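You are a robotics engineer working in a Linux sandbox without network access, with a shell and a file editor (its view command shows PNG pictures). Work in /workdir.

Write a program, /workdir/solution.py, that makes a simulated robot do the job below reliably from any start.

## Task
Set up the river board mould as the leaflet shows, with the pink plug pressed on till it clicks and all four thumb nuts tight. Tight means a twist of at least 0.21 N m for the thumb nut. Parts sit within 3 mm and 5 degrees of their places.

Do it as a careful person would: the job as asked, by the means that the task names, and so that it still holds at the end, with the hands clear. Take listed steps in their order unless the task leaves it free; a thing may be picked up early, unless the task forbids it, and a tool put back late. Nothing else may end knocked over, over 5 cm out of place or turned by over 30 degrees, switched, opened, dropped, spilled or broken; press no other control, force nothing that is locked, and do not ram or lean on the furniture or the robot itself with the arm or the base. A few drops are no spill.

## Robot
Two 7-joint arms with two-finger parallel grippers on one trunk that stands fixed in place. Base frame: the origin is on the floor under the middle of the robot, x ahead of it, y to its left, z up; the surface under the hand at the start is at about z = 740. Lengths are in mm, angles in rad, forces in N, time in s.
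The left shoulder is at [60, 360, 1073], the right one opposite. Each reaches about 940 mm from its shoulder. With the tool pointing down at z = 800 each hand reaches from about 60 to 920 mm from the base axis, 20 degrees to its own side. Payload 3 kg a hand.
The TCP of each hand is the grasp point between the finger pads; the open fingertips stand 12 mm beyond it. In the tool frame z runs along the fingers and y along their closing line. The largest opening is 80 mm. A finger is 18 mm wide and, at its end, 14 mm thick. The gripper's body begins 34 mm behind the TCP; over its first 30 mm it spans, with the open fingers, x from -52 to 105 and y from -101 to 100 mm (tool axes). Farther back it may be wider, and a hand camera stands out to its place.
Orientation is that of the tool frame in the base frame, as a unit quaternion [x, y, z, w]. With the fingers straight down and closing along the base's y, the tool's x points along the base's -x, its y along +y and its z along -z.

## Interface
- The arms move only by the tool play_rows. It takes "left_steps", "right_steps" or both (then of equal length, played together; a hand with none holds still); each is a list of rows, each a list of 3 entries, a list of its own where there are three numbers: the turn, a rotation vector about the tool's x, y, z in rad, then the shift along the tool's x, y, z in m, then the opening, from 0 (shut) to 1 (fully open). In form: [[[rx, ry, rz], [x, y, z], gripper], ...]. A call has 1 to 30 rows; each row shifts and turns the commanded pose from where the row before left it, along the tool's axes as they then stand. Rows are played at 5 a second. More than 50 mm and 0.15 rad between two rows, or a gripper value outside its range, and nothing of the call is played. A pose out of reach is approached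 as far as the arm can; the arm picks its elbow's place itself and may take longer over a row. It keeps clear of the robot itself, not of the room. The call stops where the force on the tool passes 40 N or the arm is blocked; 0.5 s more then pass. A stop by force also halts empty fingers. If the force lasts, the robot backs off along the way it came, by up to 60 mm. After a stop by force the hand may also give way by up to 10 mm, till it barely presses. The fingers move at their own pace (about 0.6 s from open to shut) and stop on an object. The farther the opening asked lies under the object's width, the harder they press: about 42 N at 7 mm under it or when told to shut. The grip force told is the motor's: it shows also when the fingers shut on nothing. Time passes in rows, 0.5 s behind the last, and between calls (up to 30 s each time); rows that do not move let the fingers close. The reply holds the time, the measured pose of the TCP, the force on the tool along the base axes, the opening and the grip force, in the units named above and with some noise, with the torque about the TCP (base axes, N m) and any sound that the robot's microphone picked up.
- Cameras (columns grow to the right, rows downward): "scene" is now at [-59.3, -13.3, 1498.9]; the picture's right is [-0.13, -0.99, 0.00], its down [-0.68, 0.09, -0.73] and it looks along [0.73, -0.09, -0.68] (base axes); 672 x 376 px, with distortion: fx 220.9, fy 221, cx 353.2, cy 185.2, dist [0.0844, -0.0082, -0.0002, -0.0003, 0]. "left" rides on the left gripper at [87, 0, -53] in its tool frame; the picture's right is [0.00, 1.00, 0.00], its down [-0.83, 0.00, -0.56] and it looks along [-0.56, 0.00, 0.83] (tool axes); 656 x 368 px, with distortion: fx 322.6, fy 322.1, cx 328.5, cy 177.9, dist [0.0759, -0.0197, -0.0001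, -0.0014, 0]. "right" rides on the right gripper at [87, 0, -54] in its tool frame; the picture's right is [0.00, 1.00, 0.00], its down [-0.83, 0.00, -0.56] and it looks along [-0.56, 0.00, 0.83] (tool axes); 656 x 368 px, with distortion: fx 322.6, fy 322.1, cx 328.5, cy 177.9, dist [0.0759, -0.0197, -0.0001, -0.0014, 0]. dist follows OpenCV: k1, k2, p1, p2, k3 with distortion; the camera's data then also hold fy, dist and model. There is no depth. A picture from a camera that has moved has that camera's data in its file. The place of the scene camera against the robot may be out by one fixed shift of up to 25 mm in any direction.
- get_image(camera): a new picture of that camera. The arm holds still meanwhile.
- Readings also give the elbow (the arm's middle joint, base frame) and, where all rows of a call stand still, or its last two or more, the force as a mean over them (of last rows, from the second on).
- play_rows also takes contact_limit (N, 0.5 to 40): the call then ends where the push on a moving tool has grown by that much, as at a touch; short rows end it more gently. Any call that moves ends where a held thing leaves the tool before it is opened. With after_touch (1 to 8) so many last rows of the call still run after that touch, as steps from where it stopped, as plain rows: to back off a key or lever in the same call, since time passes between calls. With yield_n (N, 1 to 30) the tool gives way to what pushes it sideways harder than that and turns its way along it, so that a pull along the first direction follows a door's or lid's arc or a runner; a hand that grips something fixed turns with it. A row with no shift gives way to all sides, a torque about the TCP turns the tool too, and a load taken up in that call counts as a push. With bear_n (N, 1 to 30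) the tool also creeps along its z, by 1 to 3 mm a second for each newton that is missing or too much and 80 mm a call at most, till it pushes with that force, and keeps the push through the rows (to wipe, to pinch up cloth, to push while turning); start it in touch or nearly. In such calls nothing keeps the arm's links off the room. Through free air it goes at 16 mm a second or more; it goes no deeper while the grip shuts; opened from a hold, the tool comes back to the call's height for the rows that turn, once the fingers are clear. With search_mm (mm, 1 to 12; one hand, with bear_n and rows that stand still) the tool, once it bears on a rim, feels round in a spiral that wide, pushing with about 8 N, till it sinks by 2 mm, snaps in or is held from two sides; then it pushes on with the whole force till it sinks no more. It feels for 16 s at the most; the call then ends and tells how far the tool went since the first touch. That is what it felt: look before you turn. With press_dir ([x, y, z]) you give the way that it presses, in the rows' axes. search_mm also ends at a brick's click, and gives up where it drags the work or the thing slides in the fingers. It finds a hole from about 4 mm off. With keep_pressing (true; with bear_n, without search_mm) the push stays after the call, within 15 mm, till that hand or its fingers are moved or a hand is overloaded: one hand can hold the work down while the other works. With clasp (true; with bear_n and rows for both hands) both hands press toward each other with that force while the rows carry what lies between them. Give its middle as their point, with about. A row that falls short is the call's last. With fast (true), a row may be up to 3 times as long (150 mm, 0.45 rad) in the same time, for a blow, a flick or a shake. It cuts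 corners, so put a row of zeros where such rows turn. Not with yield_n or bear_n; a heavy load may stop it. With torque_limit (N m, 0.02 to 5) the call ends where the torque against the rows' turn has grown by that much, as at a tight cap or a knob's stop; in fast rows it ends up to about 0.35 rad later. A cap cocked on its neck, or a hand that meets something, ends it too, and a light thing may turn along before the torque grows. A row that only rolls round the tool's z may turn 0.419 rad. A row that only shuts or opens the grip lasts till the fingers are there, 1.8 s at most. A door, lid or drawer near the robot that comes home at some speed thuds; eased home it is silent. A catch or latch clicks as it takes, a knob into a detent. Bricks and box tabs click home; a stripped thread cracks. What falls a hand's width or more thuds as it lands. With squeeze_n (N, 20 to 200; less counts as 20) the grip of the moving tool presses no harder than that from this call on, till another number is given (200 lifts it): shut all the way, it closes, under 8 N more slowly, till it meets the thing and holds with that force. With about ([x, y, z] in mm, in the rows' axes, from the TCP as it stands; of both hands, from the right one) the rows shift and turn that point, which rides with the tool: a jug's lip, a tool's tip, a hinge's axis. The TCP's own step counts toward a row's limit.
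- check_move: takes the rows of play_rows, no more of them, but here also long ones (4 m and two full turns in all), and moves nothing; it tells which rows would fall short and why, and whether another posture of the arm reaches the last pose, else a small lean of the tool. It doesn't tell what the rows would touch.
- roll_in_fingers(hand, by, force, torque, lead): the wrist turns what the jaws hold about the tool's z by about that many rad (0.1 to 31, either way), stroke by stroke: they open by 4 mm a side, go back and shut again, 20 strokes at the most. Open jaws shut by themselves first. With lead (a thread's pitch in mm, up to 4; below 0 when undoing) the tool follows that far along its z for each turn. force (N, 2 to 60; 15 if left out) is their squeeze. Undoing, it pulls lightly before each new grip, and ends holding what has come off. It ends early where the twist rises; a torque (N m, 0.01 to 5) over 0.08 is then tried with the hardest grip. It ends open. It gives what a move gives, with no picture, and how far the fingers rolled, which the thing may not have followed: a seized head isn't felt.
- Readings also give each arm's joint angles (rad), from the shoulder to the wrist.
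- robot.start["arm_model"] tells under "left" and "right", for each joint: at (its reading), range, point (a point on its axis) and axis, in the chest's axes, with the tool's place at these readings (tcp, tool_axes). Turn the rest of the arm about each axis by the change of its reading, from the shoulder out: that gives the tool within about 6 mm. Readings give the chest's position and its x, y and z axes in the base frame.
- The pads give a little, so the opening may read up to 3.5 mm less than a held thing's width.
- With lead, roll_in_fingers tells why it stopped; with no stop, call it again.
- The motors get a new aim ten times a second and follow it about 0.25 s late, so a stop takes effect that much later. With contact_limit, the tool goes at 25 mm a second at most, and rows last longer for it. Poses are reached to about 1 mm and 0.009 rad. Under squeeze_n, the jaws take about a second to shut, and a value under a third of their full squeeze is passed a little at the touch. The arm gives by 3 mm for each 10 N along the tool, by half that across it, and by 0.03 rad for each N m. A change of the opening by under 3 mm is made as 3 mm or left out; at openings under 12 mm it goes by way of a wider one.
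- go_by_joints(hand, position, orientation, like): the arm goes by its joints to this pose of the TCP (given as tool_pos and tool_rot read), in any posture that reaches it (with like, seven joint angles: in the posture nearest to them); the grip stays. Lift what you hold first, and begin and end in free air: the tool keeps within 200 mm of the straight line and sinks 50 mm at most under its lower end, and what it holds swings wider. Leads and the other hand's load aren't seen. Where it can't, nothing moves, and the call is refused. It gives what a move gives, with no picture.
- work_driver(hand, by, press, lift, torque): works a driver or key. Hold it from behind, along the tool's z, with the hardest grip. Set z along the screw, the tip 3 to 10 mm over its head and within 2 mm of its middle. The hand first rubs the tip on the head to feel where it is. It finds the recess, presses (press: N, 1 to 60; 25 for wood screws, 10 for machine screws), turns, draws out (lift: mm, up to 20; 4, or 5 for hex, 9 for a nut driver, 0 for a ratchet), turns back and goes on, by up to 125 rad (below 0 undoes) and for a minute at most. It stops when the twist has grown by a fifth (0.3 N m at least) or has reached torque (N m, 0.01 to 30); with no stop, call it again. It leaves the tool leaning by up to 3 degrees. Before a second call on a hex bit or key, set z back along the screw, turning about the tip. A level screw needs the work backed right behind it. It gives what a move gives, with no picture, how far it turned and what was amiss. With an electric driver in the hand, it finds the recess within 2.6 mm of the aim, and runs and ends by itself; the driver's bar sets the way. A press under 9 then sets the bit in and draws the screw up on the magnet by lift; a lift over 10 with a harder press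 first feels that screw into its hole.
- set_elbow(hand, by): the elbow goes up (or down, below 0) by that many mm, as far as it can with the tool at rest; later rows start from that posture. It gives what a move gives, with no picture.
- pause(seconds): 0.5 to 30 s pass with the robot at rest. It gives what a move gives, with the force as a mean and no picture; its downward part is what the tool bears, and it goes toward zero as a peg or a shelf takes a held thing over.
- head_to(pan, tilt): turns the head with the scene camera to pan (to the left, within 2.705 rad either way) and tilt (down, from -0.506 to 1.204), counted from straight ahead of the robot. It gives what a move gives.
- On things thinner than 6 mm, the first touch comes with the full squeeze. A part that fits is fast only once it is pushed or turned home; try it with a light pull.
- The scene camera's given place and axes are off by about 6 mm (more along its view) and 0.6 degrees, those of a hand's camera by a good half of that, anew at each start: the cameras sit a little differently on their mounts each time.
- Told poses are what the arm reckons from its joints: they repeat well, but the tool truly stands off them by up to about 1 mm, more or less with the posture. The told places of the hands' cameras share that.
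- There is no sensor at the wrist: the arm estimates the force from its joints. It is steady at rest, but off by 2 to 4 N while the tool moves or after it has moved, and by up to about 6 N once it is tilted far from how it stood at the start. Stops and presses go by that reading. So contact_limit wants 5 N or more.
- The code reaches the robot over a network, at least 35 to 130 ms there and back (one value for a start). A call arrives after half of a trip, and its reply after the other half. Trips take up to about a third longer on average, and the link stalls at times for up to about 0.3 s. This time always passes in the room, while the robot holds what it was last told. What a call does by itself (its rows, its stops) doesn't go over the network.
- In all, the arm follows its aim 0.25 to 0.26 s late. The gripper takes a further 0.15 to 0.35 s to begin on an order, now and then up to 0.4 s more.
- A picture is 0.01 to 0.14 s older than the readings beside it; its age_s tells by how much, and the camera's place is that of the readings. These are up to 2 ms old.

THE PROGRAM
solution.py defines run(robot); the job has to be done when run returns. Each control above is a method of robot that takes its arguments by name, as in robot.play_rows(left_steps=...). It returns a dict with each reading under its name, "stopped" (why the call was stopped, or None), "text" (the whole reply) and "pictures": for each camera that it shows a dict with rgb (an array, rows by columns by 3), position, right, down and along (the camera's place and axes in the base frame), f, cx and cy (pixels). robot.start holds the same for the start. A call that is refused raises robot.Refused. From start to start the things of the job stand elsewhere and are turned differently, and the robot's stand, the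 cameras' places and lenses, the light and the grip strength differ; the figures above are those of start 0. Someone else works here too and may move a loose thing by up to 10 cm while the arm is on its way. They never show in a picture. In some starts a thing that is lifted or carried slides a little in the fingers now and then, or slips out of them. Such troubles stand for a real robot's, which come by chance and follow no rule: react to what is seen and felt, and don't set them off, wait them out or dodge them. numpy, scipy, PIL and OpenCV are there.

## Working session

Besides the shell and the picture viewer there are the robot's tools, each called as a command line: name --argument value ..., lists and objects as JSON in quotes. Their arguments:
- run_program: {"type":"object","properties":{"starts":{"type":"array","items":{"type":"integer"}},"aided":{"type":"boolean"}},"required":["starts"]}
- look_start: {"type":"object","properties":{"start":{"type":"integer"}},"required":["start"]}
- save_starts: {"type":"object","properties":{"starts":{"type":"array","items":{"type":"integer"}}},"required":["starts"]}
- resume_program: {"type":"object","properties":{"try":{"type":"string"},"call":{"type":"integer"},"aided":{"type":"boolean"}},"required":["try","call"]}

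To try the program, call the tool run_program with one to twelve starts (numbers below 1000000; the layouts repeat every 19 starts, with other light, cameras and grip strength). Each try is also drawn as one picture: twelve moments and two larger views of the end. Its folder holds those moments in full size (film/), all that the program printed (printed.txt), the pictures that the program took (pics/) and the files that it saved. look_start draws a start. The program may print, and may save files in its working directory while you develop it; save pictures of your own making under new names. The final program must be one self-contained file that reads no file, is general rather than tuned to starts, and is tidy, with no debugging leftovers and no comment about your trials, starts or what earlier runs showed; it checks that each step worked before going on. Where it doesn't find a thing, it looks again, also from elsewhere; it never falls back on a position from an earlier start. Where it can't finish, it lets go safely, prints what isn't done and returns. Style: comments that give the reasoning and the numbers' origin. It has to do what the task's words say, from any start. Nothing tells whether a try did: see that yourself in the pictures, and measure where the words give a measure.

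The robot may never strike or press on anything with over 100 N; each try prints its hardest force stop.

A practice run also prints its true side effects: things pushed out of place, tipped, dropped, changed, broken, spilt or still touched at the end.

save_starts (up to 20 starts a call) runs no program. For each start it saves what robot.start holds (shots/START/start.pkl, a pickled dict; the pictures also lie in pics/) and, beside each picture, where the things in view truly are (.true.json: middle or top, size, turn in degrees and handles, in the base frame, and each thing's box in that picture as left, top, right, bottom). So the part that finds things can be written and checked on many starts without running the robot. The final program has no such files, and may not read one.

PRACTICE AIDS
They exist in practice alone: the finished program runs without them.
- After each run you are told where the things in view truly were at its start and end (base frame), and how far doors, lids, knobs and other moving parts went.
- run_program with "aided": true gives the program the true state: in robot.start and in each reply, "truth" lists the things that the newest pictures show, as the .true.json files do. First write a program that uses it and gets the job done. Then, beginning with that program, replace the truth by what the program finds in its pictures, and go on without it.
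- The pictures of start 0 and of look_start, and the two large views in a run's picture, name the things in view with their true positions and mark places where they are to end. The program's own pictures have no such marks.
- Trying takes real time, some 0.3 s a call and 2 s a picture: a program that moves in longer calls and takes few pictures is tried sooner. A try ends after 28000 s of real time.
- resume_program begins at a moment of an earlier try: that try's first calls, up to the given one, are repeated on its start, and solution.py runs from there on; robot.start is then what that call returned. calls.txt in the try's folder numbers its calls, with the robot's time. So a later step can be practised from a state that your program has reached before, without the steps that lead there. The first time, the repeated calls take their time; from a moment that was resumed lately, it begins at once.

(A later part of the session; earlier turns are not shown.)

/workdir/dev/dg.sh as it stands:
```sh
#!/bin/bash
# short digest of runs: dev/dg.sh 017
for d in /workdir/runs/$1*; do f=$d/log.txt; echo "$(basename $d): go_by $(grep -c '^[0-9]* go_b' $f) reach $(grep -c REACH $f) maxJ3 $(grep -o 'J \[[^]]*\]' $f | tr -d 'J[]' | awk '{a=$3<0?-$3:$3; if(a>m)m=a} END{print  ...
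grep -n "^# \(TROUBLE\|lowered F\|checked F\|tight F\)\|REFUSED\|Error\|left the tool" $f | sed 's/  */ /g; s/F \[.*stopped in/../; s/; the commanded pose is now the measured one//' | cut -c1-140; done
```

run_program --starts '[103,104,105,106,107,108,109,110,111,112,113,114]'

```text
start 103: the program ran to its end; ended at 1601 s after 556 calls; force stops 0; side effects: none; picture: runs/061_start103/film.png
truly, at the start (base frame, mm): mould base middle [728.0, -125.0, 792.0], turned -89.0 degrees; long wall middle [771.0, 62.0, 770.0], turned -179.0 degrees; end wall middle [840.0, 192.0, 770.0], turned -89.0 degrees; walnut slab middle [745.0, 124.0, 762.0], turned 1.0 degrees; press block middle [690.0, 190.0, 760.0], turned -89.0 degrees; clamp bar middle [814.0, 247.0, 765.0], turned -89.0 degrees; long wall middle [776.0, -310.0, 770.0], turned 1.0 degrees; end wall middle [847.0, -438.0, 770.0], turned -89.0 degrees; maple slab middle [752.0, -374.0, 762.0], turned -179.0 degrees; press block middle [697.0, -440.0, 760.0], turned -89.0 degrees; clamp bar middle [823.0, -493.0, 765.0], turned -89.0 degrees; thick washer middle [778.0, 304.0, 761.0], turned -89.0 degrees; thick washer middle [843.0, 305.0, 761.0], turned -89.0 degrees; thick washer middle [789.0, -552.0, 761.0], turned -89.0 degrees; thick washer middle [854.0, -551.0, 761.0], turned -89.0 degrees; thumb nut middle [686.0, 247.0, 760.0], turned 1.0 degrees
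truly, at the end (base frame, mm): mould base middle [726.0, -125.0, 792.0], turned -89.0 degrees; long wall middle [659.0, -125.0, 790.0], turned -89.0 degrees; end wall middle [726.0, -9.0, 790.0], turned -89.0 degrees; walnut slab middle [691.0, -125.0, 782.0], turned -90.0 degrees; press block middle [725.0, -69.0, 800.0], turned -89.0 degrees; clamp bar middle [725.0, -70.0, 813.0], turned -89.0 degrees; long wall middle [794.0, -124.0, 790.0], turned 91.0 degrees; end wall middle [728.0, -241.0, 790.0], turned -89.0 degrees; maple slab middle [760.0, -124.0, 782.0], turned 91.0 degrees; press block middle [727.0, -180.0, 800.0], turned -89.0 degrees; clamp bar middle [727.0, -180.0, 813.0], turned -89.0 degrees; thick washer middle [659.0, -70.0, 819.0], turned -118.0 degrees; thick washer middle [660.0, -180.0, 819.0], turned -134.0 degrees; thick washer middle [794.0, -179.0, 819.0], turned -57.0 degrees; thick washer middle [792.0, -69.0, 819.0], turned -55.0 degrees; thumb nut middle [658.0, -71.0, 829.0], turned -47.0 degrees
Trying again: the maple slab lies off its place.
The mould is set up.

start 104: the program ran to its end; ended at 1581 s after 507 calls; force stops 0; side effects: none; picture: runs/061_start104/film.png
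truly, at the start (base frame, mm): mould base middle [719.0, -124.0, 792.0], turned -90.0 degrees; long wall middle [765.0, 62.0, 770.0], turned 180.0 degrees; end wall middle [836.0, 190.0, 770.0], turned -90.0 degrees; walnut slab middle [741.0, 125.0, 762.0], turned 0.0 degrees; press block middle [686.0, 191.0, 760.0], turned -90.0 degrees; clamp bar middle [812.0, 245.0, 765.0], turned -90.0 degrees; long wall middle [763.0, -310.0, 770.0], turned 0.0 degrees; end wall middle [832.0, -440.0, 770.0], turned -90.0 degrees; maple slab middle [737.0, -373.0, 762.0], turned 180.0 degrees; press block middle [682.0, -439.0, 760.0], turned -90.0 degrees; clamp bar middle [806.0, -495.0, 765.0], turned -90.0 degrees; thick washer middle [777.0, 304.0, 761.0], turned -90.0 degrees; thick washer middle [842.0, 303.0, 761.0], turned -90.0 degrees; thick washer middle [771.0, -552.0, 761.0], turned -90.0 degrees; thick washer middle [836.0, -553.0, 761.0], turned -90.0 degrees; thumb nut middle [684.0, 248.0, 760.0], turned 0.0 degrees
truly, at the end (base frame, mm): mould base middle [717.0, -124.0, 792.0], turned -90.0 degrees; long wall middle [650.0, -124.0, 790.0], turned -90.0 degrees; end wall middle [717.0, -8.0, 790.0], turned -90.0 degrees; walnut slab middle [683.0, -124.0, 782.0], turned -90.0 degrees; press block middle [717.0, -69.0, 800.0], turned -90.0 degrees; clamp bar middle [717.0, -70.0, 813.0], turned -90.0 degrees; long wall middle [784.0, -124.0, 790.0], turned 90.0 degrees; end wall middle [717.0, -240.0, 790.0], turned -90.0 degrees; maple slab middle [751.0, -124.0, 782.0], turned 90.0 degrees; press block middle [716.0, -179.0, 800.0], turned -90.0 degrees; clamp bar middle [716.0, -179.0, 813.0], turned -90.0 degrees; thick washer middle [650.0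, -69.0, 819.0], turned -120.0 degrees; thick washer middle [650.0, -178.0, 819.0], turned -135.0 degrees; thick washer middle [783.0, -179.0, 819.0], turned -58.0 degrees; thick washer middle [783.0, -69.0, 819.0], turned -58.0 degrees; thumb nut middle [784.0, -69.0, 829.0], turned -170.0 degrees
Trying again: the part slipped out of the right hand.
The mould is set up.

start 105: the program ran to its end; ended at 2092 s after 778 calls; force stops 0; side effects: none; picture: runs/061_start105/film.png
truly, at the start (base frame, mm): mould base middle [692.0, -154.0, 792.0], turned -92.0 degrees; long wall middle [743.0, 30.0, 770.0], turned 178.0 degrees; end wall middle [818.0, 157.0, 770.0], turned -92.0 degrees; walnut slab middle [720.0, 93.0, 762.0], turned -2.0 degrees; press block middle [668.0, 162.0, 760.0], turned -92.0 degrees; clamp bar middle [794.0, 212.0, 765.0], turned -92.0 degrees; long wall middle [731.0, -342.0, 770.0], turned -2.0 degrees; end wall middle [797.0, -473.0, 770.0], turned -92.0 degrees; maple slab middle [704.0, -404.0, 762.0], turned 178.0 degrees; press block middle [647.0, -468.0, 760.0], turned -92.0 degrees; clamp bar middle [770.0, -527.0, 765.0], turned -92.0 degrees; thick washer middle [761.0, 272.0, 761.0], turned -92.0 degrees; thick washer middle [826.0, 269.0, 761.0], turned -92.0 degrees; thick washer middle [733.0, -584.0, 761.0], turned -92.0 degrees; thick washer middle [798.0, -586.0, 761.0], turned -92.0 degrees; thumb nut middle [666.0, 219.0, 760.0], turned -2.0 degrees
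truly, at the end (base frame, mm): mould base middle [691.0, -154.0, 792.0], turned -92.0 degrees; long wall middle [625.0, -152.0, 790.0], turned -92.0 degrees; end wall middle [695.0, -38.0, 790.0], turned -92.0 degrees; walnut slab middle [657.0, -153.0, 782.0], turned -92.0 degrees; press block middle [693.0, -99.0, 800.0], turned -91.0 degrees; clamp bar middle [693.0, -100.0, 813.0], turned -92.0 degrees; long wall middle [759.0, -157.0, 790.0], turned 88.0 degrees; end wall middle [688.0, -270.0, 790.0], turned -92.0 degrees; maple slab middle [725.0, -154.0, 782.0], turned 88.0 degrees; press block middle [689.0, -209.0, 800.0], turned -91.0 degrees; clamp bar middle [689.0, -210.0, 813.0], turned -92.0 degrees; thick washer middle [626.0, -97.0, 819.0], turned -122.0 degrees; thick washer middle [623.0, -207.0, 819.0], turned -137.0 degrees; thick washer middle [760.0, -101.0, 819.0], turned -104.0 degrees; thick washer middle [756.0, -211.0, 819.0], turned -61.0 degrees; thumb nut middle [626.0, -97.0, 829.0], turned -49.0 degrees
Trying again: the walnut slab lies off its place.
Trying again: the end wall would not go in.
Trying again: the end wall would not go in.
Trying again: the part slipped out of the left hand.
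Trying again: the part slipped out of the right hand.
The mould is set up.

start 106: the program ran to its end; ended at 1799 s after 603 calls; force stops 0; side effects: none; picture: runs/061_start106/film.png
truly, at the start (base frame, mm): mould base middle [716.0, -136.0, 792.0], turned -94.0 degrees; long wall middle [773.0, 46.0, 770.0], turned 176.0 degrees; end wall middle [851.0, 170.0, 770.0], turned -94.0 degrees; walnut slab middle [752.0, 110.0, 762.0], turned -4.0 degrees; press block middle [702.0, 180.0, 760.0], turned -94.0 degrees; clamp bar middle [830.0, 227.0, 765.0], turned -94.0 degrees; long wall middle [749.0, -325.0, 770.0], turned -4.0 degrees; end wall middle [810.0, -458.0, 770.0], turned -94.0 degrees; maple slab middle [720.0, -387.0, 762.0], turned 176.0 degrees; press block middle [660.0, -449.0, 760.0], turned -94.0 degrees; clamp bar middle [782.0, -512.0, 765.0], turned -94.0 degrees; thick washer middle [799.0, 287.0, 761.0], turned -94.0 degrees; thick washer middle [864.0, 283.0, 761.0], turned -94.0 degrees; thick washer middle [743.0, -567.0, 761.0], turned -94.0 degrees; thick washer middle [808.0, -571.0, 761.0], turned -94.0 degrees; thumb nut middle [703.0, 237.0, 760.0], turned -4.0 degrees
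truly, at the end (base frame, mm): mould base middle [714.0, -137.0, 792.0], turned -94.0 degrees; long wall middle [646.0, -133.0, 790.0], turned -94.0 degrees; end wall middle [723.0, -22.0, 790.0], turned -94.0 degrees; walnut slab middle [679.0, -134.0, 782.0], turned -95.0 degrees; press block middle [716.0, -82.0, 800.0], turned -93.0 degrees; clamp bar middle [718.0, -83.0, 813.0], turned -94.0 degrees; long wall middle [781.0, -142.0, 790.0], turned 86.0 degrees; end wall middle [706.0, -252.0, 790.0], turned -94.0 degrees; maple slab middle [747.0, -139.0, 782.0], turned 86.0 degrees; press block middle [710.0, -191.0, 800.0], turned -95.0 degrees; clamp bar middle [710.0, -191.0, 813.0], turned -94.0 degrees; thick washer middle [650.0, -77.0, 819.0], turned -124.0 degrees; thick washer middle [643.0, -186.0, 819.0], turned -140.0 degrees; thick washer middle [777.0, -196.0, 819.0], turned -63.0 degrees; thick washer middle [785.0, -87.0, 819.0], turned -42.0 degrees; thumb nut middle [784.0, -87.0, 829.0], turned -127.0 degrees
Trying again: the walnut slab is not where it was.
Trying again: the part slipped out of the left hand.
Trying again: the part slipped out of the right hand.
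Trying again: the part slipped out of the left hand.
The mould is set up.

start 107: the program ran to its end; ended at 1467 s after 484 calls; force stops 0; side effects: none; picture: runs/061_start107/film.png
truly, at the start (base frame, mm): mould base middle [706.0, -121.0, 792.0], turned -87.0 degrees; long wall middle [740.0, 68.0, 770.0], turned -177.0 degrees; end wall middle [803.0, 200.0, 770.0], turned -87.0 degrees; walnut slab middle [712.0, 129.0, 762.0], turned 3.0 degrees; press block middle [653.0, 192.0, 760.0], turned -87.0 degrees; clamp bar middle [774.0, 254.0, 765.0], turned -87.0 degrees; long wall middle [762.0, -304.0, 770.0], turned 3.0 degrees; end wall middle [839.0, -429.0, 770.0], turned -87.0 degrees; maple slab middle [741.0, -368.0, 762.0], turned -177.0 degrees; press block middle [690.0, -437.0, 760.0], turned -87.0 degrees; clamp bar middle [818.0, -485.0, 765.0], turned -87.0 degrees; thick washer middle [736.0, 310.0, 761.0], turned -87.0 degrees; thick washer middle [801.0, 314.0, 761.0], turned -87.0 degrees; thick washer middle [786.0, -545.0, 761.0], turned -87.0 degrees; thick washer middle [851.0, -541.0, 761.0], turned -87.0 degrees; thumb nut middle [647.0, 248.0, 760.0], turned 3.0 degrees
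truly, at the end (base frame, mm): mould base middle [703.0, -121.0, 792.0], turned -87.0 degrees; long wall middle [636.0, -123.0, 790.0], turned -87.0 degrees; end wall middle [699.0, -5.0, 790.0], turned -88.0 degrees; walnut slab middle [669.0, -123.0, 782.0], turned -87.0 degrees; press block middle [701.0, -66.0, 800.0], turned -87.0 degrees; clamp bar middle [701.0, -66.0, 813.0], turned -87.0 degrees; long wall middle [771.0, -118.0, 790.0], turned 93.0 degrees; end wall middle [710.0, -236.0, 790.0], turned -88.0 degrees; maple slab middle [737.0, -119.0, 782.0], turned 93.0 degrees; press block middle [706.0, -176.0, 800.0], turned -87.0 degrees; clamp bar middle [706.0, -176.0, 813.0], turned -87.0 degrees; thick washer middle [634.0, -68.0, 819.0], turned -116.0 degrees; thick washer middle [640.0, -179.0, 819.0], turned -132.0 degrees; thick washer middle [768.0, -62.0, 819.0], turned -56.0 degrees; thick washer middle [772.0, -172.0, 819.0], turned -56.0 degrees; thumb nut middle [639.0, -179.0, 829.0], turned -55.0 degrees
The mould is set up.

start 108: the program ran to its end; ended at 1664 s after 555 calls; force stops 0; side effects: none; picture: runs/061_start108/film.png
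truly, at the start (base frame, mm): mould base middle [709.0, -176.0, 792.0], turned -91.0 degrees; long wall middle [759.0, 9.0, 770.0], turned 179.0 degrees; end wall middle [832.0, 136.0, 770.0], turned -91.0 degrees; walnut slab middle [736.0, 72.0, 762.0], turned -1.0 degrees; press block middle [682.0, 140.0, 760.0], turned -91.0 degrees; clamp bar middle [809.0, 192.0, 765.0], turned -91.0 degrees; long wall middle [750.0, -363.0, 770.0], turned -1.0 degrees; end wall middle [817.0, -494.0, 770.0], turned -91.0 degrees; maple slab middle [723.0, -426.0, 762.0], turned 179.0 degrees; press block middle [667.0, -490.0, 760.0], turned -91.0 degrees; clamp bar middle [790.0, -548.0, 765.0], turned -91.0 degrees; thick washer middle [775.0, 251.0, 761.0], turned -91.0 degrees; thick washer middle [840.0, 249.0, 761.0], turned -91.0 degrees; thick washer middle [754.0, -605.0, 761.0], turned -91.0 degrees; thick washer middle [819.0, -607.0, 761.0], turned -91.0 degrees; thumb nut middle [681.0, 197.0, 760.0], turned -1.0 degrees
truly, at the end (base frame, mm): mould base middle [709.0, -176.0, 792.0], turned -91.0 degrees; long wall middle [642.0, -175.0, 790.0], turned -91.0 degrees; end wall middle [712.0, -61.0, 790.0], turned -92.0 degrees; walnut slab middle [674.0, -176.0, 782.0], turned -92.0 degrees; press block middle [708.0, -231.0, 800.0], turned -91.0 degrees; clamp bar middle [710.0, -121.0, 813.0], turned -91.0 degrees; long wall middle [776.0, -179.0, 790.0], turned 89.0 degrees; end wall middle [707.0, -293.0, 790.0], turned -92.0 degrees; maple slab middle [742.0, -178.0, 782.0], turned 89.0 degrees; press block middle [711.0, -122.0, 800.0], turned -91.0 degrees; clamp bar middle [707.0, -231.0, 813.0], turned -91.0 degrees; thick washer middle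 [643.0, -120.0, 819.0], turned -136.0 degrees; thick washer middle [640.0, -229.0, 819.0], turned -137.0 degrees; thick washer middle [778.0, -123.0, 819.0], turned -54.0 degrees; thumb nut middle [643.0, -120.0, 829.0], turned -58.0 degrees; thumb nut middle [777.0, -123.0, 829.0], turned 180.0 degrees
Trying again: the part slipped out of the right hand.
Trying again: the part slipped out of the left hand.
The mould is set up.

start 109: the program ran to its end; ended at 1535 s after 510 calls; force stops 0; side effects: none; picture: runs/061_start109/film.png
truly, at the start (base frame, mm): mould base middle [712.0, -151.0, 792.0], turned -92.0 degrees; long wall middle [765.0, 33.0, 770.0], turned 178.0 degrees; end wall middle [840.0, 159.0, 770.0], turned -92.0 degrees; walnut slab middle [743.0, 97.0, 762.0], turned -2.0 degrees; press block middle [690.0, 165.0, 760.0], turned -92.0 degrees; clamp bar middle [817.0, 215.0, 765.0], turned -92.0 degrees; long wall middle [750.0, -338.0, 770.0], turned -2.0 degrees; end wall middle [814.0, -470.0, 770.0], turned -92.0 degrees; maple slab middle [722.0, -401.0, 762.0], turned 178.0 degrees; press block middle [664.0, -464.0, 760.0], turned -92.0 degrees; clamp bar middle [787.0, -524.0, 765.0], turned -92.0 degrees; thick washer middle [785.0, 275.0, 761.0], turned -92.0 degrees; thick washer middle [850.0, 272.0, 761.0], turned -92.0 degrees; thick washer middle [750.0, -581.0, 761.0], turned -92.0 degrees; thick washer middle [815.0, -583.0, 761.0], turned -92.0 degrees; thumb nut middle [690.0, 223.0, 760.0], turned -2.0 degrees
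truly, at the end (base frame, mm): mould base middle [709.0, -151.0, 792.0], turned -92.0 degrees; long wall middle [642.0, -148.0, 790.0], turned -92.0 degrees; end wall middle [714.0, -34.0, 790.0], turned -92.0 degrees; walnut slab middle [674.0, -150.0, 782.0], turned -92.0 degrees; press block middle [711.0, -96.0, 800.0], turned -92.0 degrees; clamp bar middle [711.0, -95.0, 813.0], turned -92.0 degrees; long wall middle [777.0, -153.0, 790.0], turned 88.0 degrees; end wall middle [704.0, -267.0, 790.0], turned -92.0 degrees; maple slab middle [743.0, -152.0, 782.0], turned 88.0 degrees; press block middle [707.0, -206.0, 800.0], turned -92.0 degrees; clamp bar middle [706.0, -205.0, 813.0], turned -93.0 degrees; thick washer middle [644.0, -93.0, 819.0], turned -122.0 degrees; thick washer middle [640.0, -203.0, 819.0], turned -138.0 degrees; thick washer middle [778.0, -98.0, 819.0], turned -60.0 degrees; thick washer middle [774.0, -208.0, 819.0], turned -58.0 degrees; thumb nut middle [778.0, -99.0, 829.0], turned -152.0 degrees
The mould is set up.

start 110: the program ran to its end; ended at 1798 s after 605 calls; force stops 0; side effects: none; picture: runs/061_start110/film.png
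truly, at the start (base frame, mm): mould base middle [741.0, -147.0, 792.0], turned -90.0 degrees; long wall middle [785.0, 39.0, 770.0], turned -180.0 degrees; end wall middle [855.0, 168.0, 770.0], turned -90.0 degrees; walnut slab middle [760.0, 102.0, 762.0], turned 0.0 degrees; press block middle [705.0, 168.0, 760.0], turned -90.0 degrees; clamp bar middle [830.0, 223.0, 765.0], turned -90.0 degrees; long wall middle [786.0, -333.0, 770.0], turned 0.0 degrees; end wall middle [856.0, -462.0, 770.0], turned -90.0 degrees; maple slab middle [761.0, -396.0, 762.0], turned -180.0 degrees; press block middle [706.0, -462.0, 760.0], turned -90.0 degrees; clamp bar middle [831.0, -517.0, 765.0], turned -90.0 degrees; thick washer middle [795.0, 281.0, 761.0], turned -90.0 degrees; thick washer middle [860.0, 281.0, 761.0], turned -90.0 degrees; thick washer middle [796.0, -575.0, 761.0], turned -90.0 degrees; thick washer middle [861.0, -575.0, 761.0], turned -90.0 degrees; thumb nut middle [702.0, 225.0, 760.0], turned 0.0 degrees
truly, at the end (base frame, mm): mould base middle [736.0, -148.0, 792.0], turned -90.0 degrees; long wall middle [669.0, -149.0, 790.0], turned -89.0 degrees; end wall middle [736.0, -32.0, 790.0], turned -89.0 degrees; walnut slab middle [702.0, -147.0, 782.0], turned -90.0 degrees; press block middle [735.0, -93.0, 800.0], turned -90.0 degrees; clamp bar middle [735.0, -93.0, 813.0], turned -89.0 degrees; long wall middle [803.0, -147.0, 790.0], turned 90.0 degrees; end wall middle [737.0, -264.0, 790.0], turned -89.0 degrees; maple slab middle [770.0, -148.0, 782.0], turned 90.0 degrees; press block middle [737.0, -203.0, 800.0], turned -90.0 degrees; clamp bar middle [736.0, -203.0, 813.0], turned -90.0 degrees; thick washer middle [670.0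, -94.0, 819.0], turned -119.0 degrees; thick washer middle [670.0, -204.0, 819.0], turned -134.0 degrees; thick washer middle [803.0, -203.0, 819.0], turned -58.0 degrees; thick washer middle [803.0, -93.0, 819.0], turned -56.0 degrees; thumb nut middle [669.0, -93.0, 829.0], turned -47.0 degrees
Trying again: the walnut slab lies off its place.
Trying again: the maple slab is not where it was.
The mould is set up.

start 111: the program ran to its end; ended at 1928 s after 694 calls; force stops 0; side effects: none; picture: runs/061_start111/film.png
truly, at the start (base frame, mm): mould base middle [718.0, -155.0, 792.0], turned -93.0 degrees; long wall middle [773.0, 28.0, 770.0], turned 177.0 degrees; end wall middle [849.0, 154.0, 770.0], turned -93.0 degrees; walnut slab middle [751.0, 92.0, 762.0], turned -3.0 degrees; press block middle [700.0, 161.0, 760.0], turned -93.0 degrees; clamp bar middle [827.0, 210.0, 765.0], turned -93.0 degrees; long wall middle [753.0, -343.0, 770.0], turned -3.0 degrees; end wall middle [816.0, -475.0, 770.0], turned -93.0 degrees; maple slab middle [725.0, -405.0, 762.0], turned 177.0 degrees; press block middle [667.0, -468.0, 760.0], turned -93.0 degrees; clamp bar middle [789.0, -529.0, 765.0], turned -93.0 degrees; thick washer middle [795.0, 270.0, 761.0], turned -93.0 degrees; thick washer middle [860.0, 266.0, 761.0], turned -93.0 degrees; thick washer middle [751.0, -585.0, 761.0], turned -93.0 degrees; thick washer middle [816.0, -589.0, 761.0], turned -93.0 degrees; thumb nut middle [700.0, 219.0, 760.0], turned -3.0 degrees
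truly, at the end (base frame, mm): mould base middle [717.0, -155.0, 792.0], turned -93.0 degrees; long wall middle [650.0, -152.0, 790.0], turned -93.0 degrees; end wall middle [723.0, -40.0, 790.0], turned -92.0 degrees; walnut slab middle [681.0, -154.0, 782.0], turned -93.0 degrees; press block middle [720.0, -100.0, 800.0], turned -93.0 degrees; clamp bar middle [720.0, -100.0, 813.0], turned -93.0 degrees; long wall middle [785.0, -158.0, 790.0], turned 87.0 degrees; end wall middle [712.0, -271.0, 790.0], turned -92.0 degrees; maple slab middle [754.0, -157.0, 782.0], turned 87.0 degrees; press block middle [715.0, -210.0, 800.0], turned -93.0 degrees; clamp bar middle [714.0, -210.0, 813.0], turned -93.0 degrees; thick washer middle [653.0, -96.0, 819.0], turned -123.0 degrees; thick washer middle [648.0, -206.0, 819.0], turned -137.0 degrees; thick washer middle [782.0, -213.0, 819.0], turned -59.0 degrees; thick washer middle [787.0, -104.0, 819.0], turned -53.0 degrees; thumb nut middle [787.0, -104.0, 829.0], turned -172.0 degrees
Trying again: the press block lies off its place.
Trying again: the maple slab lies off its place.
Trying again: the maple slab lies off its place.
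Trying again: the maple slab lies off its place.
The mould is set up.

start 112: the program ran to its end; ended at 1610 s after 569 calls; force stops 0; side effects: none; picture: runs/061_start112/film.png
truly, at the start (base frame, mm): mould base middle [700.0, -145.0, 792.0], turned -89.0 degrees; long wall middle [743.0, 41.0, 770.0], turned -179.0 degrees; end wall middle [811.0, 171.0, 770.0], turned -89.0 degrees; walnut slab middle [717.0, 104.0, 762.0], turned 1.0 degrees; press block middle [661.0, 170.0, 760.0], turned -89.0 degrees; clamp bar middle [786.0, 226.0, 765.0], turned -89.0 degrees; long wall middle [747.0, -330.0, 770.0], turned 1.0 degrees; end wall middle [818.0, -459.0, 770.0], turned -89.0 degrees; maple slab middle [723.0, -394.0, 762.0], turned -179.0 degrees; press block middle [668.0, -460.0, 760.0], turned -89.0 degrees; clamp bar middle [794.0, -514.0, 765.0], turned -89.0 degrees; thick washer middle [750.0, 284.0, 761.0], turned -89.0 degrees; thick washer middle [815.0, 284.0, 761.0], turned -89.0 degrees; thick washer middle [760.0, -572.0, 761.0], turned -89.0 degrees; thick washer middle [825.0, -572.0, 761.0], turned -89.0 degrees; thumb nut middle [658.0, 227.0, 760.0], turned 1.0 degrees
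truly, at the end (base frame, mm): mould base middle [697.0, -145.0, 792.0], turned -89.0 degrees; long wall middle [630.0, -145.0, 790.0], turned -89.0 degrees; end wall middle [696.0, -29.0, 790.0], turned -89.0 degrees; walnut slab middle [663.0, -145.0, 782.0], turned -89.0 degrees; press block middle [696.0, -91.0, 800.0], turned -89.0 degrees; clamp bar middle [696.0, -89.0, 813.0], turned -89.0 degrees; long wall middle [764.0, -144.0, 790.0], turned 91.0 degrees; end wall middle [699.0, -261.0, 790.0], turned -89.0 degrees; maple slab middle [731.0, -144.0, 782.0], turned 91.0 degrees; press block middle [698.0, -200.0, 800.0], turned -89.0 degrees; clamp bar middle [697.0, -200.0, 813.0], turned -89.0 degrees; thick washer middle [629.0, -91.0, 819.0], turned -134.0 degrees; thick washer middle [630.0, -200.0, 819.0], turned -134.0 degrees; thick washer middle [763.0, -89.0, 819.0], turned -59.0 degrees; thick washer middle [765.0, -198.0, 819.0], turned -57.0 degrees; thumb nut middle [629.0, -91.0, 829.0], turned -65.0 degrees
Trying again: the walnut slab lies off its place.
The mould is set up.

start 113: the program ran to its end; ended at 1586 s after 516 calls; force stops 0; side effects: none; picture: runs/061_start113/film.png
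truly, at the start (base frame, mm): mould base middle [698.0, -147.0, 792.0], turned -90.0 degrees; long wall middle [743.0, 39.0, 770.0], turned -180.0 degrees; end wall middle [813.0, 168.0, 770.0], turned -90.0 degrees; walnut slab middle [718.0, 101.0, 762.0], turned 0.0 degrees; press block middle [663.0, 168.0, 760.0], turned -90.0 degrees; clamp bar middle [788.0, 223.0, 765.0], turned -90.0 degrees; long wall middle [744.0, -333.0, 770.0], turned 0.0 degrees; end wall middle [814.0, -462.0, 770.0], turned -90.0 degrees; maple slab middle [719.0, -397.0, 762.0], turned -180.0 degrees; press block middle [664.0, -462.0, 760.0], turned -90.0 degrees; clamp bar middle [789.0, -517.0, 765.0], turned -90.0 degrees; thick washer middle [753.0, 281.0, 761.0], turned -90.0 degrees; thick washer middle [818.0, 281.0, 761.0], turned -90.0 degrees; thick washer middle [754.0, -575.0, 761.0], turned -90.0 degrees; thick washer middle [819.0, -575.0, 761.0], turned -90.0 degrees; thumb nut middle [660.0, 225.0, 760.0], turned 0.0 degrees
truly, at the end (base frame, mm): mould base middle [696.0, -147.0, 792.0], turned -90.0 degrees; long wall middle [629.0, -147.0, 790.0], turned -90.0 degrees; end wall middle [696.0, -31.0, 790.0], turned -90.0 degrees; walnut slab middle [661.0, -148.0, 782.0], turned -90.0 degrees; press block middle [696.0, -92.0, 800.0], turned -90.0 degrees; clamp bar middle [696.0, -92.0, 813.0], turned -90.0 degrees; long wall middle [764.0, -147.0, 790.0], turned 90.0 degrees; end wall middle [698.0, -263.0, 790.0], turned -90.0 degrees; maple slab middle [731.0, -147.0, 782.0], turned 90.0 degrees; press block middle [696.0, -202.0, 800.0], turned -90.0 degrees; clamp bar middle [696.0, -202.0, 813.0], turned -90.0 degrees; thick washer middle [629.0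, -92.0, 819.0], turned -135.0 degrees; thick washer middle [629.0, -202.0, 819.0], turned -135.0 degrees; thick washer middle [763.0, -92.0, 819.0], turned -55.0 degrees; thick washer middle [764.0, -202.0, 819.0], turned -53.0 degrees; thumb nut middle [629.0, -92.0, 829.0], turned -65.0 degrees
Trying again: the part slipped out of the left hand.
The mould is set up.

start 114: the program ran to its end; ended at 1646 s after 520 calls; force stops 0; side effects: none; picture: runs/061_start114/film.png
truly, at the start (base frame, mm): mould base middle [707.0, -113.0, 792.0], turned -88.0 degrees; long wall middle [745.0, 75.0, 770.0], turned -178.0 degrees; end wall middle [810.0, 206.0, 770.0], turned -88.0 degrees; walnut slab middle [718.0, 136.0, 762.0], turned 2.0 degrees; press block middle [660.0, 201.0, 760.0], turned -88.0 degrees; clamp bar middle [783.0, 260.0, 765.0], turned -88.0 degrees; long wall middle [759.0, -297.0, 770.0], turned 2.0 degrees; end wall middle [834.0, -423.0, 770.0], turned -88.0 degrees; maple slab middle [736.0, -361.0, 762.0], turned -178.0 degrees; press block middle [684.0, -429.0, 760.0], turned -88.0 degrees; clamp bar middle [811.0, -479.0, 765.0], turned -88.0 degrees; thick washer middle [746.0, 317.0, 761.0], turned -88.0 degrees; thick washer middle [811.0, 319.0, 761.0], turned -88.0 degrees; thick washer middle [778.0, -538.0, 761.0], turned -88.0 degrees; thick washer middle [843.0, -536.0, 761.0], turned -88.0 degrees; thumb nut middle [655.0, 258.0, 760.0], turned 2.0 degrees
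truly, at the end (base frame, mm): mould base middle [703.0, -113.0, 792.0], turned -88.0 degrees; long wall middle [635.0, -115.0, 790.0], turned -88.0 degrees; end wall middle [699.0, 3.0, 790.0], turned -88.0 degrees; walnut slab middle [668.0, -115.0, 782.0], turned -88.0 degrees; press block middle [701.0, -58.0, 800.0], turned -88.0 degrees; clamp bar middle [700.0, -57.0, 813.0], turned -88.0 degrees; long wall middle [770.0, -111.0, 790.0], turned 92.0 degrees; end wall middle [707.0, -228.0, 790.0], turned -88.0 degrees; maple slab middle [736.0, -112.0, 782.0], turned 92.0 degrees; press block middle [703.0, -167.0, 800.0], turned -88.0 degrees; clamp bar middle [704.0, -168.0, 813.0], turned -88.0 degrees; thick washer middle [634.0, -60.0, 819.0], turned -134.0 degrees; thick washer middle [638.0, -169.0, 819.0], turned -133.0 degrees; thick washer middle [771.0, -165.0, 819.0], turned -51.0 degrees; thick washer middle [768.0, -56.0, 819.0], turned -48.0 degrees; thumb nut middle [637.0, -170.0, 829.0], turned -69.0 degrees
Trying again: the press block is not where it was.
The mould is set up.
```

```bash
cd /workdir; dev/dg.sh 061
```

```text
061_start103: go_by 6 reach 0 maxJ3 0.7 tight 4 0 thuds
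150:# checked False maple slab [ 0.78 -0.76 0.05 0.01 -0. -0.41] sup 1.00
151:# TROUBLE fit_part the maple slab lies off its place
061_start104: go_by 3 reach 0 maxJ3 0.8 tight 4 1 thuds
372:215 play {right: 16} t 449.6 [ 707.8 -345.9 887.3] .. row 5 (right hand): the held thing left the tool heard: thud
373:# TROUBLE fit_part the part slipped out of the right hand
061_start105: go_by 8 reach 0 maxJ3 0.8 tight 4 1 thuds
105:# checked False walnut slab [ 2.27 -0.28 0.25 -0. 0. -0.08] sup 1.00
106:# TROUBLE fit_part the walnut slab lies off its place
340:# lowered False rise 36.0 [ 1.85 -1.16 3.51 0.1 -0.18 -0.15]
368:# lowered False rise 36.0 [ 1.91 -0.83 3.42 -0.26 -0.22 0.31]
393:# lowered False rise 36.0 [ 1.83 -0.81 3.23 -0.25 -0.27 0.24]
394:# TROUBLE fit_part the end wall would not go in
474:# lowered False rise 36.0 [ 2.03 -0.89 2.85 0.03 -0.27 0.13]
502:# lowered False rise 36.0 [ 2.18 -0.59 2.77 0.16 -0.19 0.01]
530:# lowered False rise 36.0 [ 2.5 -0.57 2.7 -0.4 -0.21 0.05]
531:# TROUBLE fit_part the end wall would not go in
578:356 play {left: 10} t 740.9 [817.7 156.3 836.1] .. row 6 (left hand): the held thing left the tool 
579:# TROUBLE take the part slipped out of the left hand
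899:546 play {right: 21} t 1072.8 [ 748.4 -407.6 885. ] .. row 9 (right hand): the held thing left the tool heard: thud
900:# TROUBLE fit_part the part slipped out of the right hand
061_start106: go_by 7 reach 0 maxJ3 0.8 tight 4 1 thuds
77:# TROUBLE take the walnut slab is not where it was
107:79 play {left: 11} t 207.4 [820.4 114.4 837.2] .. row 7 (left hand): the held thing left the tool 
108:# TROUBLE take the part slipped out of the left hand
180:128 play {right: 11} t 306.6 [ 708.8 -383.2 885. ] .. row 10 (right hand): the held thing left the tool 
181:# TROUBLE take the part slipped out of the right hand
896:543 play {left: 19} t 1520.0 [704.2 195.1 887.3] .. row 4 (left hand): the held thing left the tool heard: thud
897:# TROUBLE set_down the part slipped out of the left hand
061_start107: go_by 4 reach 0 maxJ3 0.8 tight 4 0 thuds
061_start108: go_by 4 reach 0 maxJ3 0.7 tight 4 0 thuds
377:223 play {right: 11} t 434.9 [657.6 140.7 840.8] .. row 7 (right hand): the held thing left the tool 
378:# TROUBLE take the part slipped out of the right hand
823:487 play {left: 11} t 1377.8 [703.4 256. 815.8] .. row 6 (left hand): the held thing left the tool 
824:# TROUBLE take the part slipped out of the left hand
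061_start109: go_by 6 reach 0 maxJ3 0.7 tight 4 0 thuds
061_start110: go_by 11 reach 0 maxJ3 0.7 tight 4 0 thuds
106:# checked False walnut slab [ 0.56 -0.58 0.16 0.01 0. 0.56] sup 1.00
107:# TROUBLE fit_part the walnut slab lies off its place
175:# TROUBLE take the maple slab is not where it was
061_start111: go_by 11 reach 0 maxJ3 0.9 tight 4 0 thuds
232:# lowered False rise 61.0 [ 0.69 -0.57 36.74 -0.06 -0.12 0.03]
400:# checked False press block [-0.78 2.94 0.01 0. -0. -2.15] sup 0.79
401:# TROUBLE fit_part the press block lies off its place
428:# checked False maple slab [-0.01 -0.25 0. 0. -0. -0.53] sup 1.00
445:# checked False maple slab [-0.43 2.19 0.05 0. 0. -0.48] sup 0.99
481:# checked False maple slab [-0.37 2.29 0.07 0. -0. -0.49] sup 0.99
526:# checked False maple slab [-0.35 2.42 0.02 0. 0. -0.4 ] sup 1.00
543:# checked False maple slab [-0.28 2.42 0.13 0. 0. -0.43] sup 0.99
582:# checked False walnut slab [-0.75 0.18 -0.13 0. 0. -0.5 ] sup 0.99
061_start112: go_by 13 reach 0 maxJ3 0.7 tight 4 0 thuds
108:# checked False walnut slab [ 0.23 -0.8 0.22 -0. 0. 0.39] sup 0.99
109:# TROUBLE fit_part the walnut slab lies off its place
061_start113: go_by 5 reach 0 maxJ3 0.8 tight 4 0 thuds
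238:142 play {left: 10} t 305.5 [802.9 167.1 817.8] .. row 4 (left hand): the held thing left the tool 
239:# TROUBLE take the part slipped out of the left hand
061_start114: go_by 6 reach 0 maxJ3 0.8 tight 4 0 thuds
340:# TROUBLE take the press block is not where it was
```

```bash
cd /workdir; f=runs/061_start111/log.txt; sed -n 396,600p $f | grep "^#" | cut -c1-200; echo; sed -n 225,262p $f | cut -c1-190
```

```text
# checked False press block [-0.78  2.94  0.01  0.   -0.   -2.15] sup 0.79
# TROUBLE fit_part the press block lies off its place
# stock 21s [ 717.94 -154.8   751.92   -0.     -0.     -2.95] {} [ 0.85  1.09 -6.01 -0.18  0.06  0.12] [ 0.39  1.05  1.25  0.11 -0.26 -0.18]
#    clam[91,370,9,0] clam[90,-370,8,0] pres[-34,315,0,0] pres[-1,-52,41,-2] thum[-14,431,1,0] thum[-37,372,1,0] thum[-39,-372,0,0] thum[-15,-431,0,0] wash[55,-428,8,0] wash[120,-428,9,0] wash[121,428
# checked True walnut slab [-0.52  0.43 -0.09  0.    0.   -0.29] sup 0.99
# checked False maple slab [-0.01 -0.25  0.    0.   -0.   -0.53] sup 1.00
# ==== DRAG maple slab [ 33.95   0.01  20.     0.    -0.   -90.53] [ 36.7   0.   20.   -0.   -0.  -90. ] right [-2.71 -0.   -0.  ]
# checked False maple slab [-0.43  2.19  0.05  0.    0.   -0.48] sup 0.99
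# stock 22s [ 718.32 -155.17  751.92    0.     -0.     -2.72] {} [ 0.85  1.09 -6.01 -0.18  0.06  0.12] [ 0.39  1.05  1.25  0.11 -0.26 -0.18]
#    clam[92,369,9,0] clam[88,-371,8,0] pres[-33,315,0,0] pres[-2,-52,41,-2] thum[-13,431,0,0] thum[-36,372,1,0] thum[-40,-372,0,0] thum[-18,-431,0,0] wash[53,-429,9,0] wash[118,-428,9,0] wash[121,427
# ==== DRAG maple slab [ 36.14  -0.01  20.56   0.    -0.   -90.44] [ 36.7   0.   20.    0.   -0.  -90. ] right [-2.72  0.   -0.  ]
# checked False maple slab [-0.37  2.29  0.07  0.   -0.   -0.49] sup 0.99
# stock 19s [ 717.92 -154.96  751.92    0.      0.     -2.77] {} [ 0.85  1.09 -6.01 -0.18  0.06  0.12] [ 0.39  1.05  1.25  0.11 -0.26 -0.18]
#    clam[92,369,8,0] clam[89,-370,8,0] pres[-33,315,0,0] pres[-1,-52,42,-2] thum[-13,431,0,0] thum[-36,372,1,0] thum[-40,-372,0,0] thum[-17,-431,0,0] wash[53,-428,9,0] wash[119,-428,8,0] wash[122,427
# ==== DRAG maple slab [ 36.61  -0.13  20.33   0.    -0.   -90.29] [ 36.7   0.   20.   -0.    0.  -90. ] right [-2.77 -0.   -0.  ]
# checked True maple slab [-0.34  2.33  0.01  0.    0.   -0.4 ] sup 0.99
# checked True walnut slab [-0.69  0.19 -0.15  0.    0.   -0.46] sup 0.99
# checked False maple slab [-0.35  2.42  0.02  0.    0.   -0.4 ] sup 1.00
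# ==== DRAG maple slab [ 36.62   0.35  20.02   0.    -0.   -90.4 ] [ 36.7  -0.   20.    0.    0.  -90. ] right [-2.61 -0.    0.  ]
# checked False maple slab [-0.28  2.42  0.13  0.    0.   -0.43] sup 0.99
# stock 17s [ 718.52 -155.14  751.92    0.     -0.     -2.88] {} [ 0.85  1.09 -6.01 -0.18  0.06  0.12] [ 0.39  1.05  1.25  0.11 -0.26 -0.18]
#    clam[91,370,8,0] clam[88,-370,9,0] pres[-35,315,0,0] pres[-2,-53,41,-2] thum[-14,432,0,0] thum[-37,372,0,0] thum[-40,-372,1,0] thum[-17,-431,1,0] wash[53,-428,10,0] wash[118,-428,9,0] wash[121,42
# ==== DRAG maple slab [ 36.52  -0.62  20.74   0.    -0.   -90.16] [ 36.7   0.   20.   -0.   -0.  -90. ] right [-2.88  0.    0.  ]
# checked True maple slab [-0.4   2.31 -0.02  0.    0.   -0.39] sup 0.99
# checked False walnut slab [-0.75  0.18 -0.13  0.    0.   -0.5 ] sup 0.99
# checked True maple slab [-0.4   2.34  0.    0.    0.   -0.39] sup 0.99
# ==== DRAG walnut slab [-34.82   0.73  19.87   0.     0.   -90.5 ] [-37.5   0.   20.   -0.    0.  -90. ] right [-2.59 -0.   -0.  ]

137 play {right: 3} t 278.5 [ 649.6 -174.7  872. ] F [ 0.3 -1.8 -0.7] J [0.  0.5 0.3]  gap 19.7 39.5  
138 play {right: 3} t 279.7 [ 649.6 -174.5  871.4] F [ 0.8 -1.3 -0.3] J [0.  0.5 0.3]  gap 19.7 39.8  
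139 play {right: 3} t 280.9 [ 649.6 -174.5  871.5] F [ 0.9 -1.3 -0.2] J [0.  0.5 0.3]  gap 19.7 40.2  
140 play {right: 3} t 282.1 [ 650.5 -174.6  872.2] F [ 0.4 -2.4 -1. ] J [0.  0.5 0.3]  gap 19.7 40.0  
141 play {right: 20, contact_limit: 8} t 286.7 [ 650.1 -175.   844.7] F [0.  2.1 0.3] J [0.  0.5 0.3]  gap 19.7 40.1  
142 play {right: 26} t 292.5 [ 650.5 -175.2  844. ] F [-0.5 -1.   5.8] J [0.  0.5 0.2]  gap 19.7 40.1  
# wiggle at 92.7 moved [ 0.4 -0.2 -0.7]
# lowered False rise 61.0 [ 0.69 -0.57 36.74 -0.06 -0.12  0.03]
143 play {right: 6} t 294.4 [ 699.6 -178.1  887.5] F [ 0.4 -1.2 -1.2] J [0.  0.6 0.2]  gap 19.7 40.0  
144 image right
  fit 56 <genexpr> long wall 1 sup 1.00 [ 0.   -0.02  0.01 -0.01 -0.03  0.01] 0.1s
  fit 57 <genexpr> long wall 1 sup 1.00 [ 0.03 -0.02 -0.08 -0.02 -0.12  0.01] 0.0s
# held [-1.48  0.21  0.8  -0.02  0.01  0.05] sup 1.00 1.00
  fit 58 find_mould mould base 5 sup 0.99 [-0.82  0.26 -0.4  -0.   -0.01  0.02] 0.3s
145 play {right: 6} t 296.7 [ 649.2 -174.8  878.1] F [ 0.8  0.4 -1.1] J [0.  0.5 0.3]  gap 19.7 40.7  
146 image right
  fit 59 <genexpr> long wall 1 sup 0.97 [-0.01  0.01  0.02 -0.01 -0.02 -0.01] 0.1s
  fit 60 <genexpr> long wall 1 sup 0.99 [-0.03  0.01  0.02 -0.02 -0.04 -0.01] 0.2s
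# held [-1.48  0.22  0.83 -0.03 -0.01  0.04] sup 0.97 0.99
  fit 61 find_mould mould base 5 sup 0.79 [ 0.29 -0.31  0.31 -0.01 -0.01  0.06] 1.4s
147 play {right: 3} t 298.6 [ 649.8 -174.9  872.6] F [ 0.7  0.  -0.2] J [0.  0.5 0.3]  gap 19.7 40.6  
148 play {right: 3} t 299.8 [ 649.9 -175.1  871.9] F [ 0.9 -0.1 -0.5] J [0.  0.5 0.3]  gap 19.7 40.3  
149 play {right: 3} t 301.0 [ 648.6 -174.8  871.8] F [ 1.  -0.6  0.1] J [0.  0.5 0.3]  gap 19.7 39.5  
150 play {right: 3} t 302.2 [ 649.6 -175.   871.7] F [-0.3 -0.5  0.3] J [0.  0.5 0.3]  gap 19.7 39.8  
151 play {right: 3} t 303.4 [ 649.  -174.9  871.6] F [ 0.2 -1.   0.6] J [0.  0.5 0.3]  gap 19.7 39.6  
152 play {right: 20, contact_limit: 8} t 308.0 [ 649.1 -174.9  844.1] F [ 0.8 -1.5 -0.3] J [0.  0.5 0.3]  gap 19.7 40.0  
153 play {right: 26} t 313.8 [ 649.3 -174.9  841.2] F [ 0.3 -1.4 -0.1] J [0.  0.5 0.3]  gap 19.7 40.4  
# wiggle at 92.1 moved [ 0.2  0.  -2.9]
154 play {right: 25, contact_limit: 8} t 319.4 [ 649.1 -175.2  808. ] F [-0.4  1.6  3.6] J [0.  0.6 0.2]  gap 19.7 40.3  
# lowered True rise 61.0 [-0.2  -0.51  0.71 -0.01  0.06 -0.11]
155 play {right: 3} t 321.2 [ 649.1 -175.1  808.1] F [-0.1 -1.1  2.2] J [0.  0.6 0.2]  gap 25.8 0.1  
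156 play {right: 8} t 323.4 [ 648.9 -176.   887.5] F [ 1.1 -0.6  0.3] J [0.  0.4 0.3]  gap 25.8 0.1  
157 play {right: 14} t 326.8 [ 690.9 -158.3  946.8] F [-0.2 -1.6  1.1] J [ 0.3  0.6 -0. ]  gap 25.8 0.1  
158 image right
  fit 62 find_mould mould base 5 sup 0.99 [ 0.62  0.77 -0.07 -0.   -0.   -0.01] 0.4s
  fit 63 lies_at long wall 1 sup 1.00 [ 0.58 -0.63  0.26  0.   -0.    0.  ] 0.1s
# checked True long wall [ 0.58 -0.63  0.26  0.   -0.    0.  ] sup 1.00
# ==== end wall [ 115. -316.] -> [   0. -116.] right [-25.   0.  35.] [-2.94 -0.   -0.  ] 937.47
```

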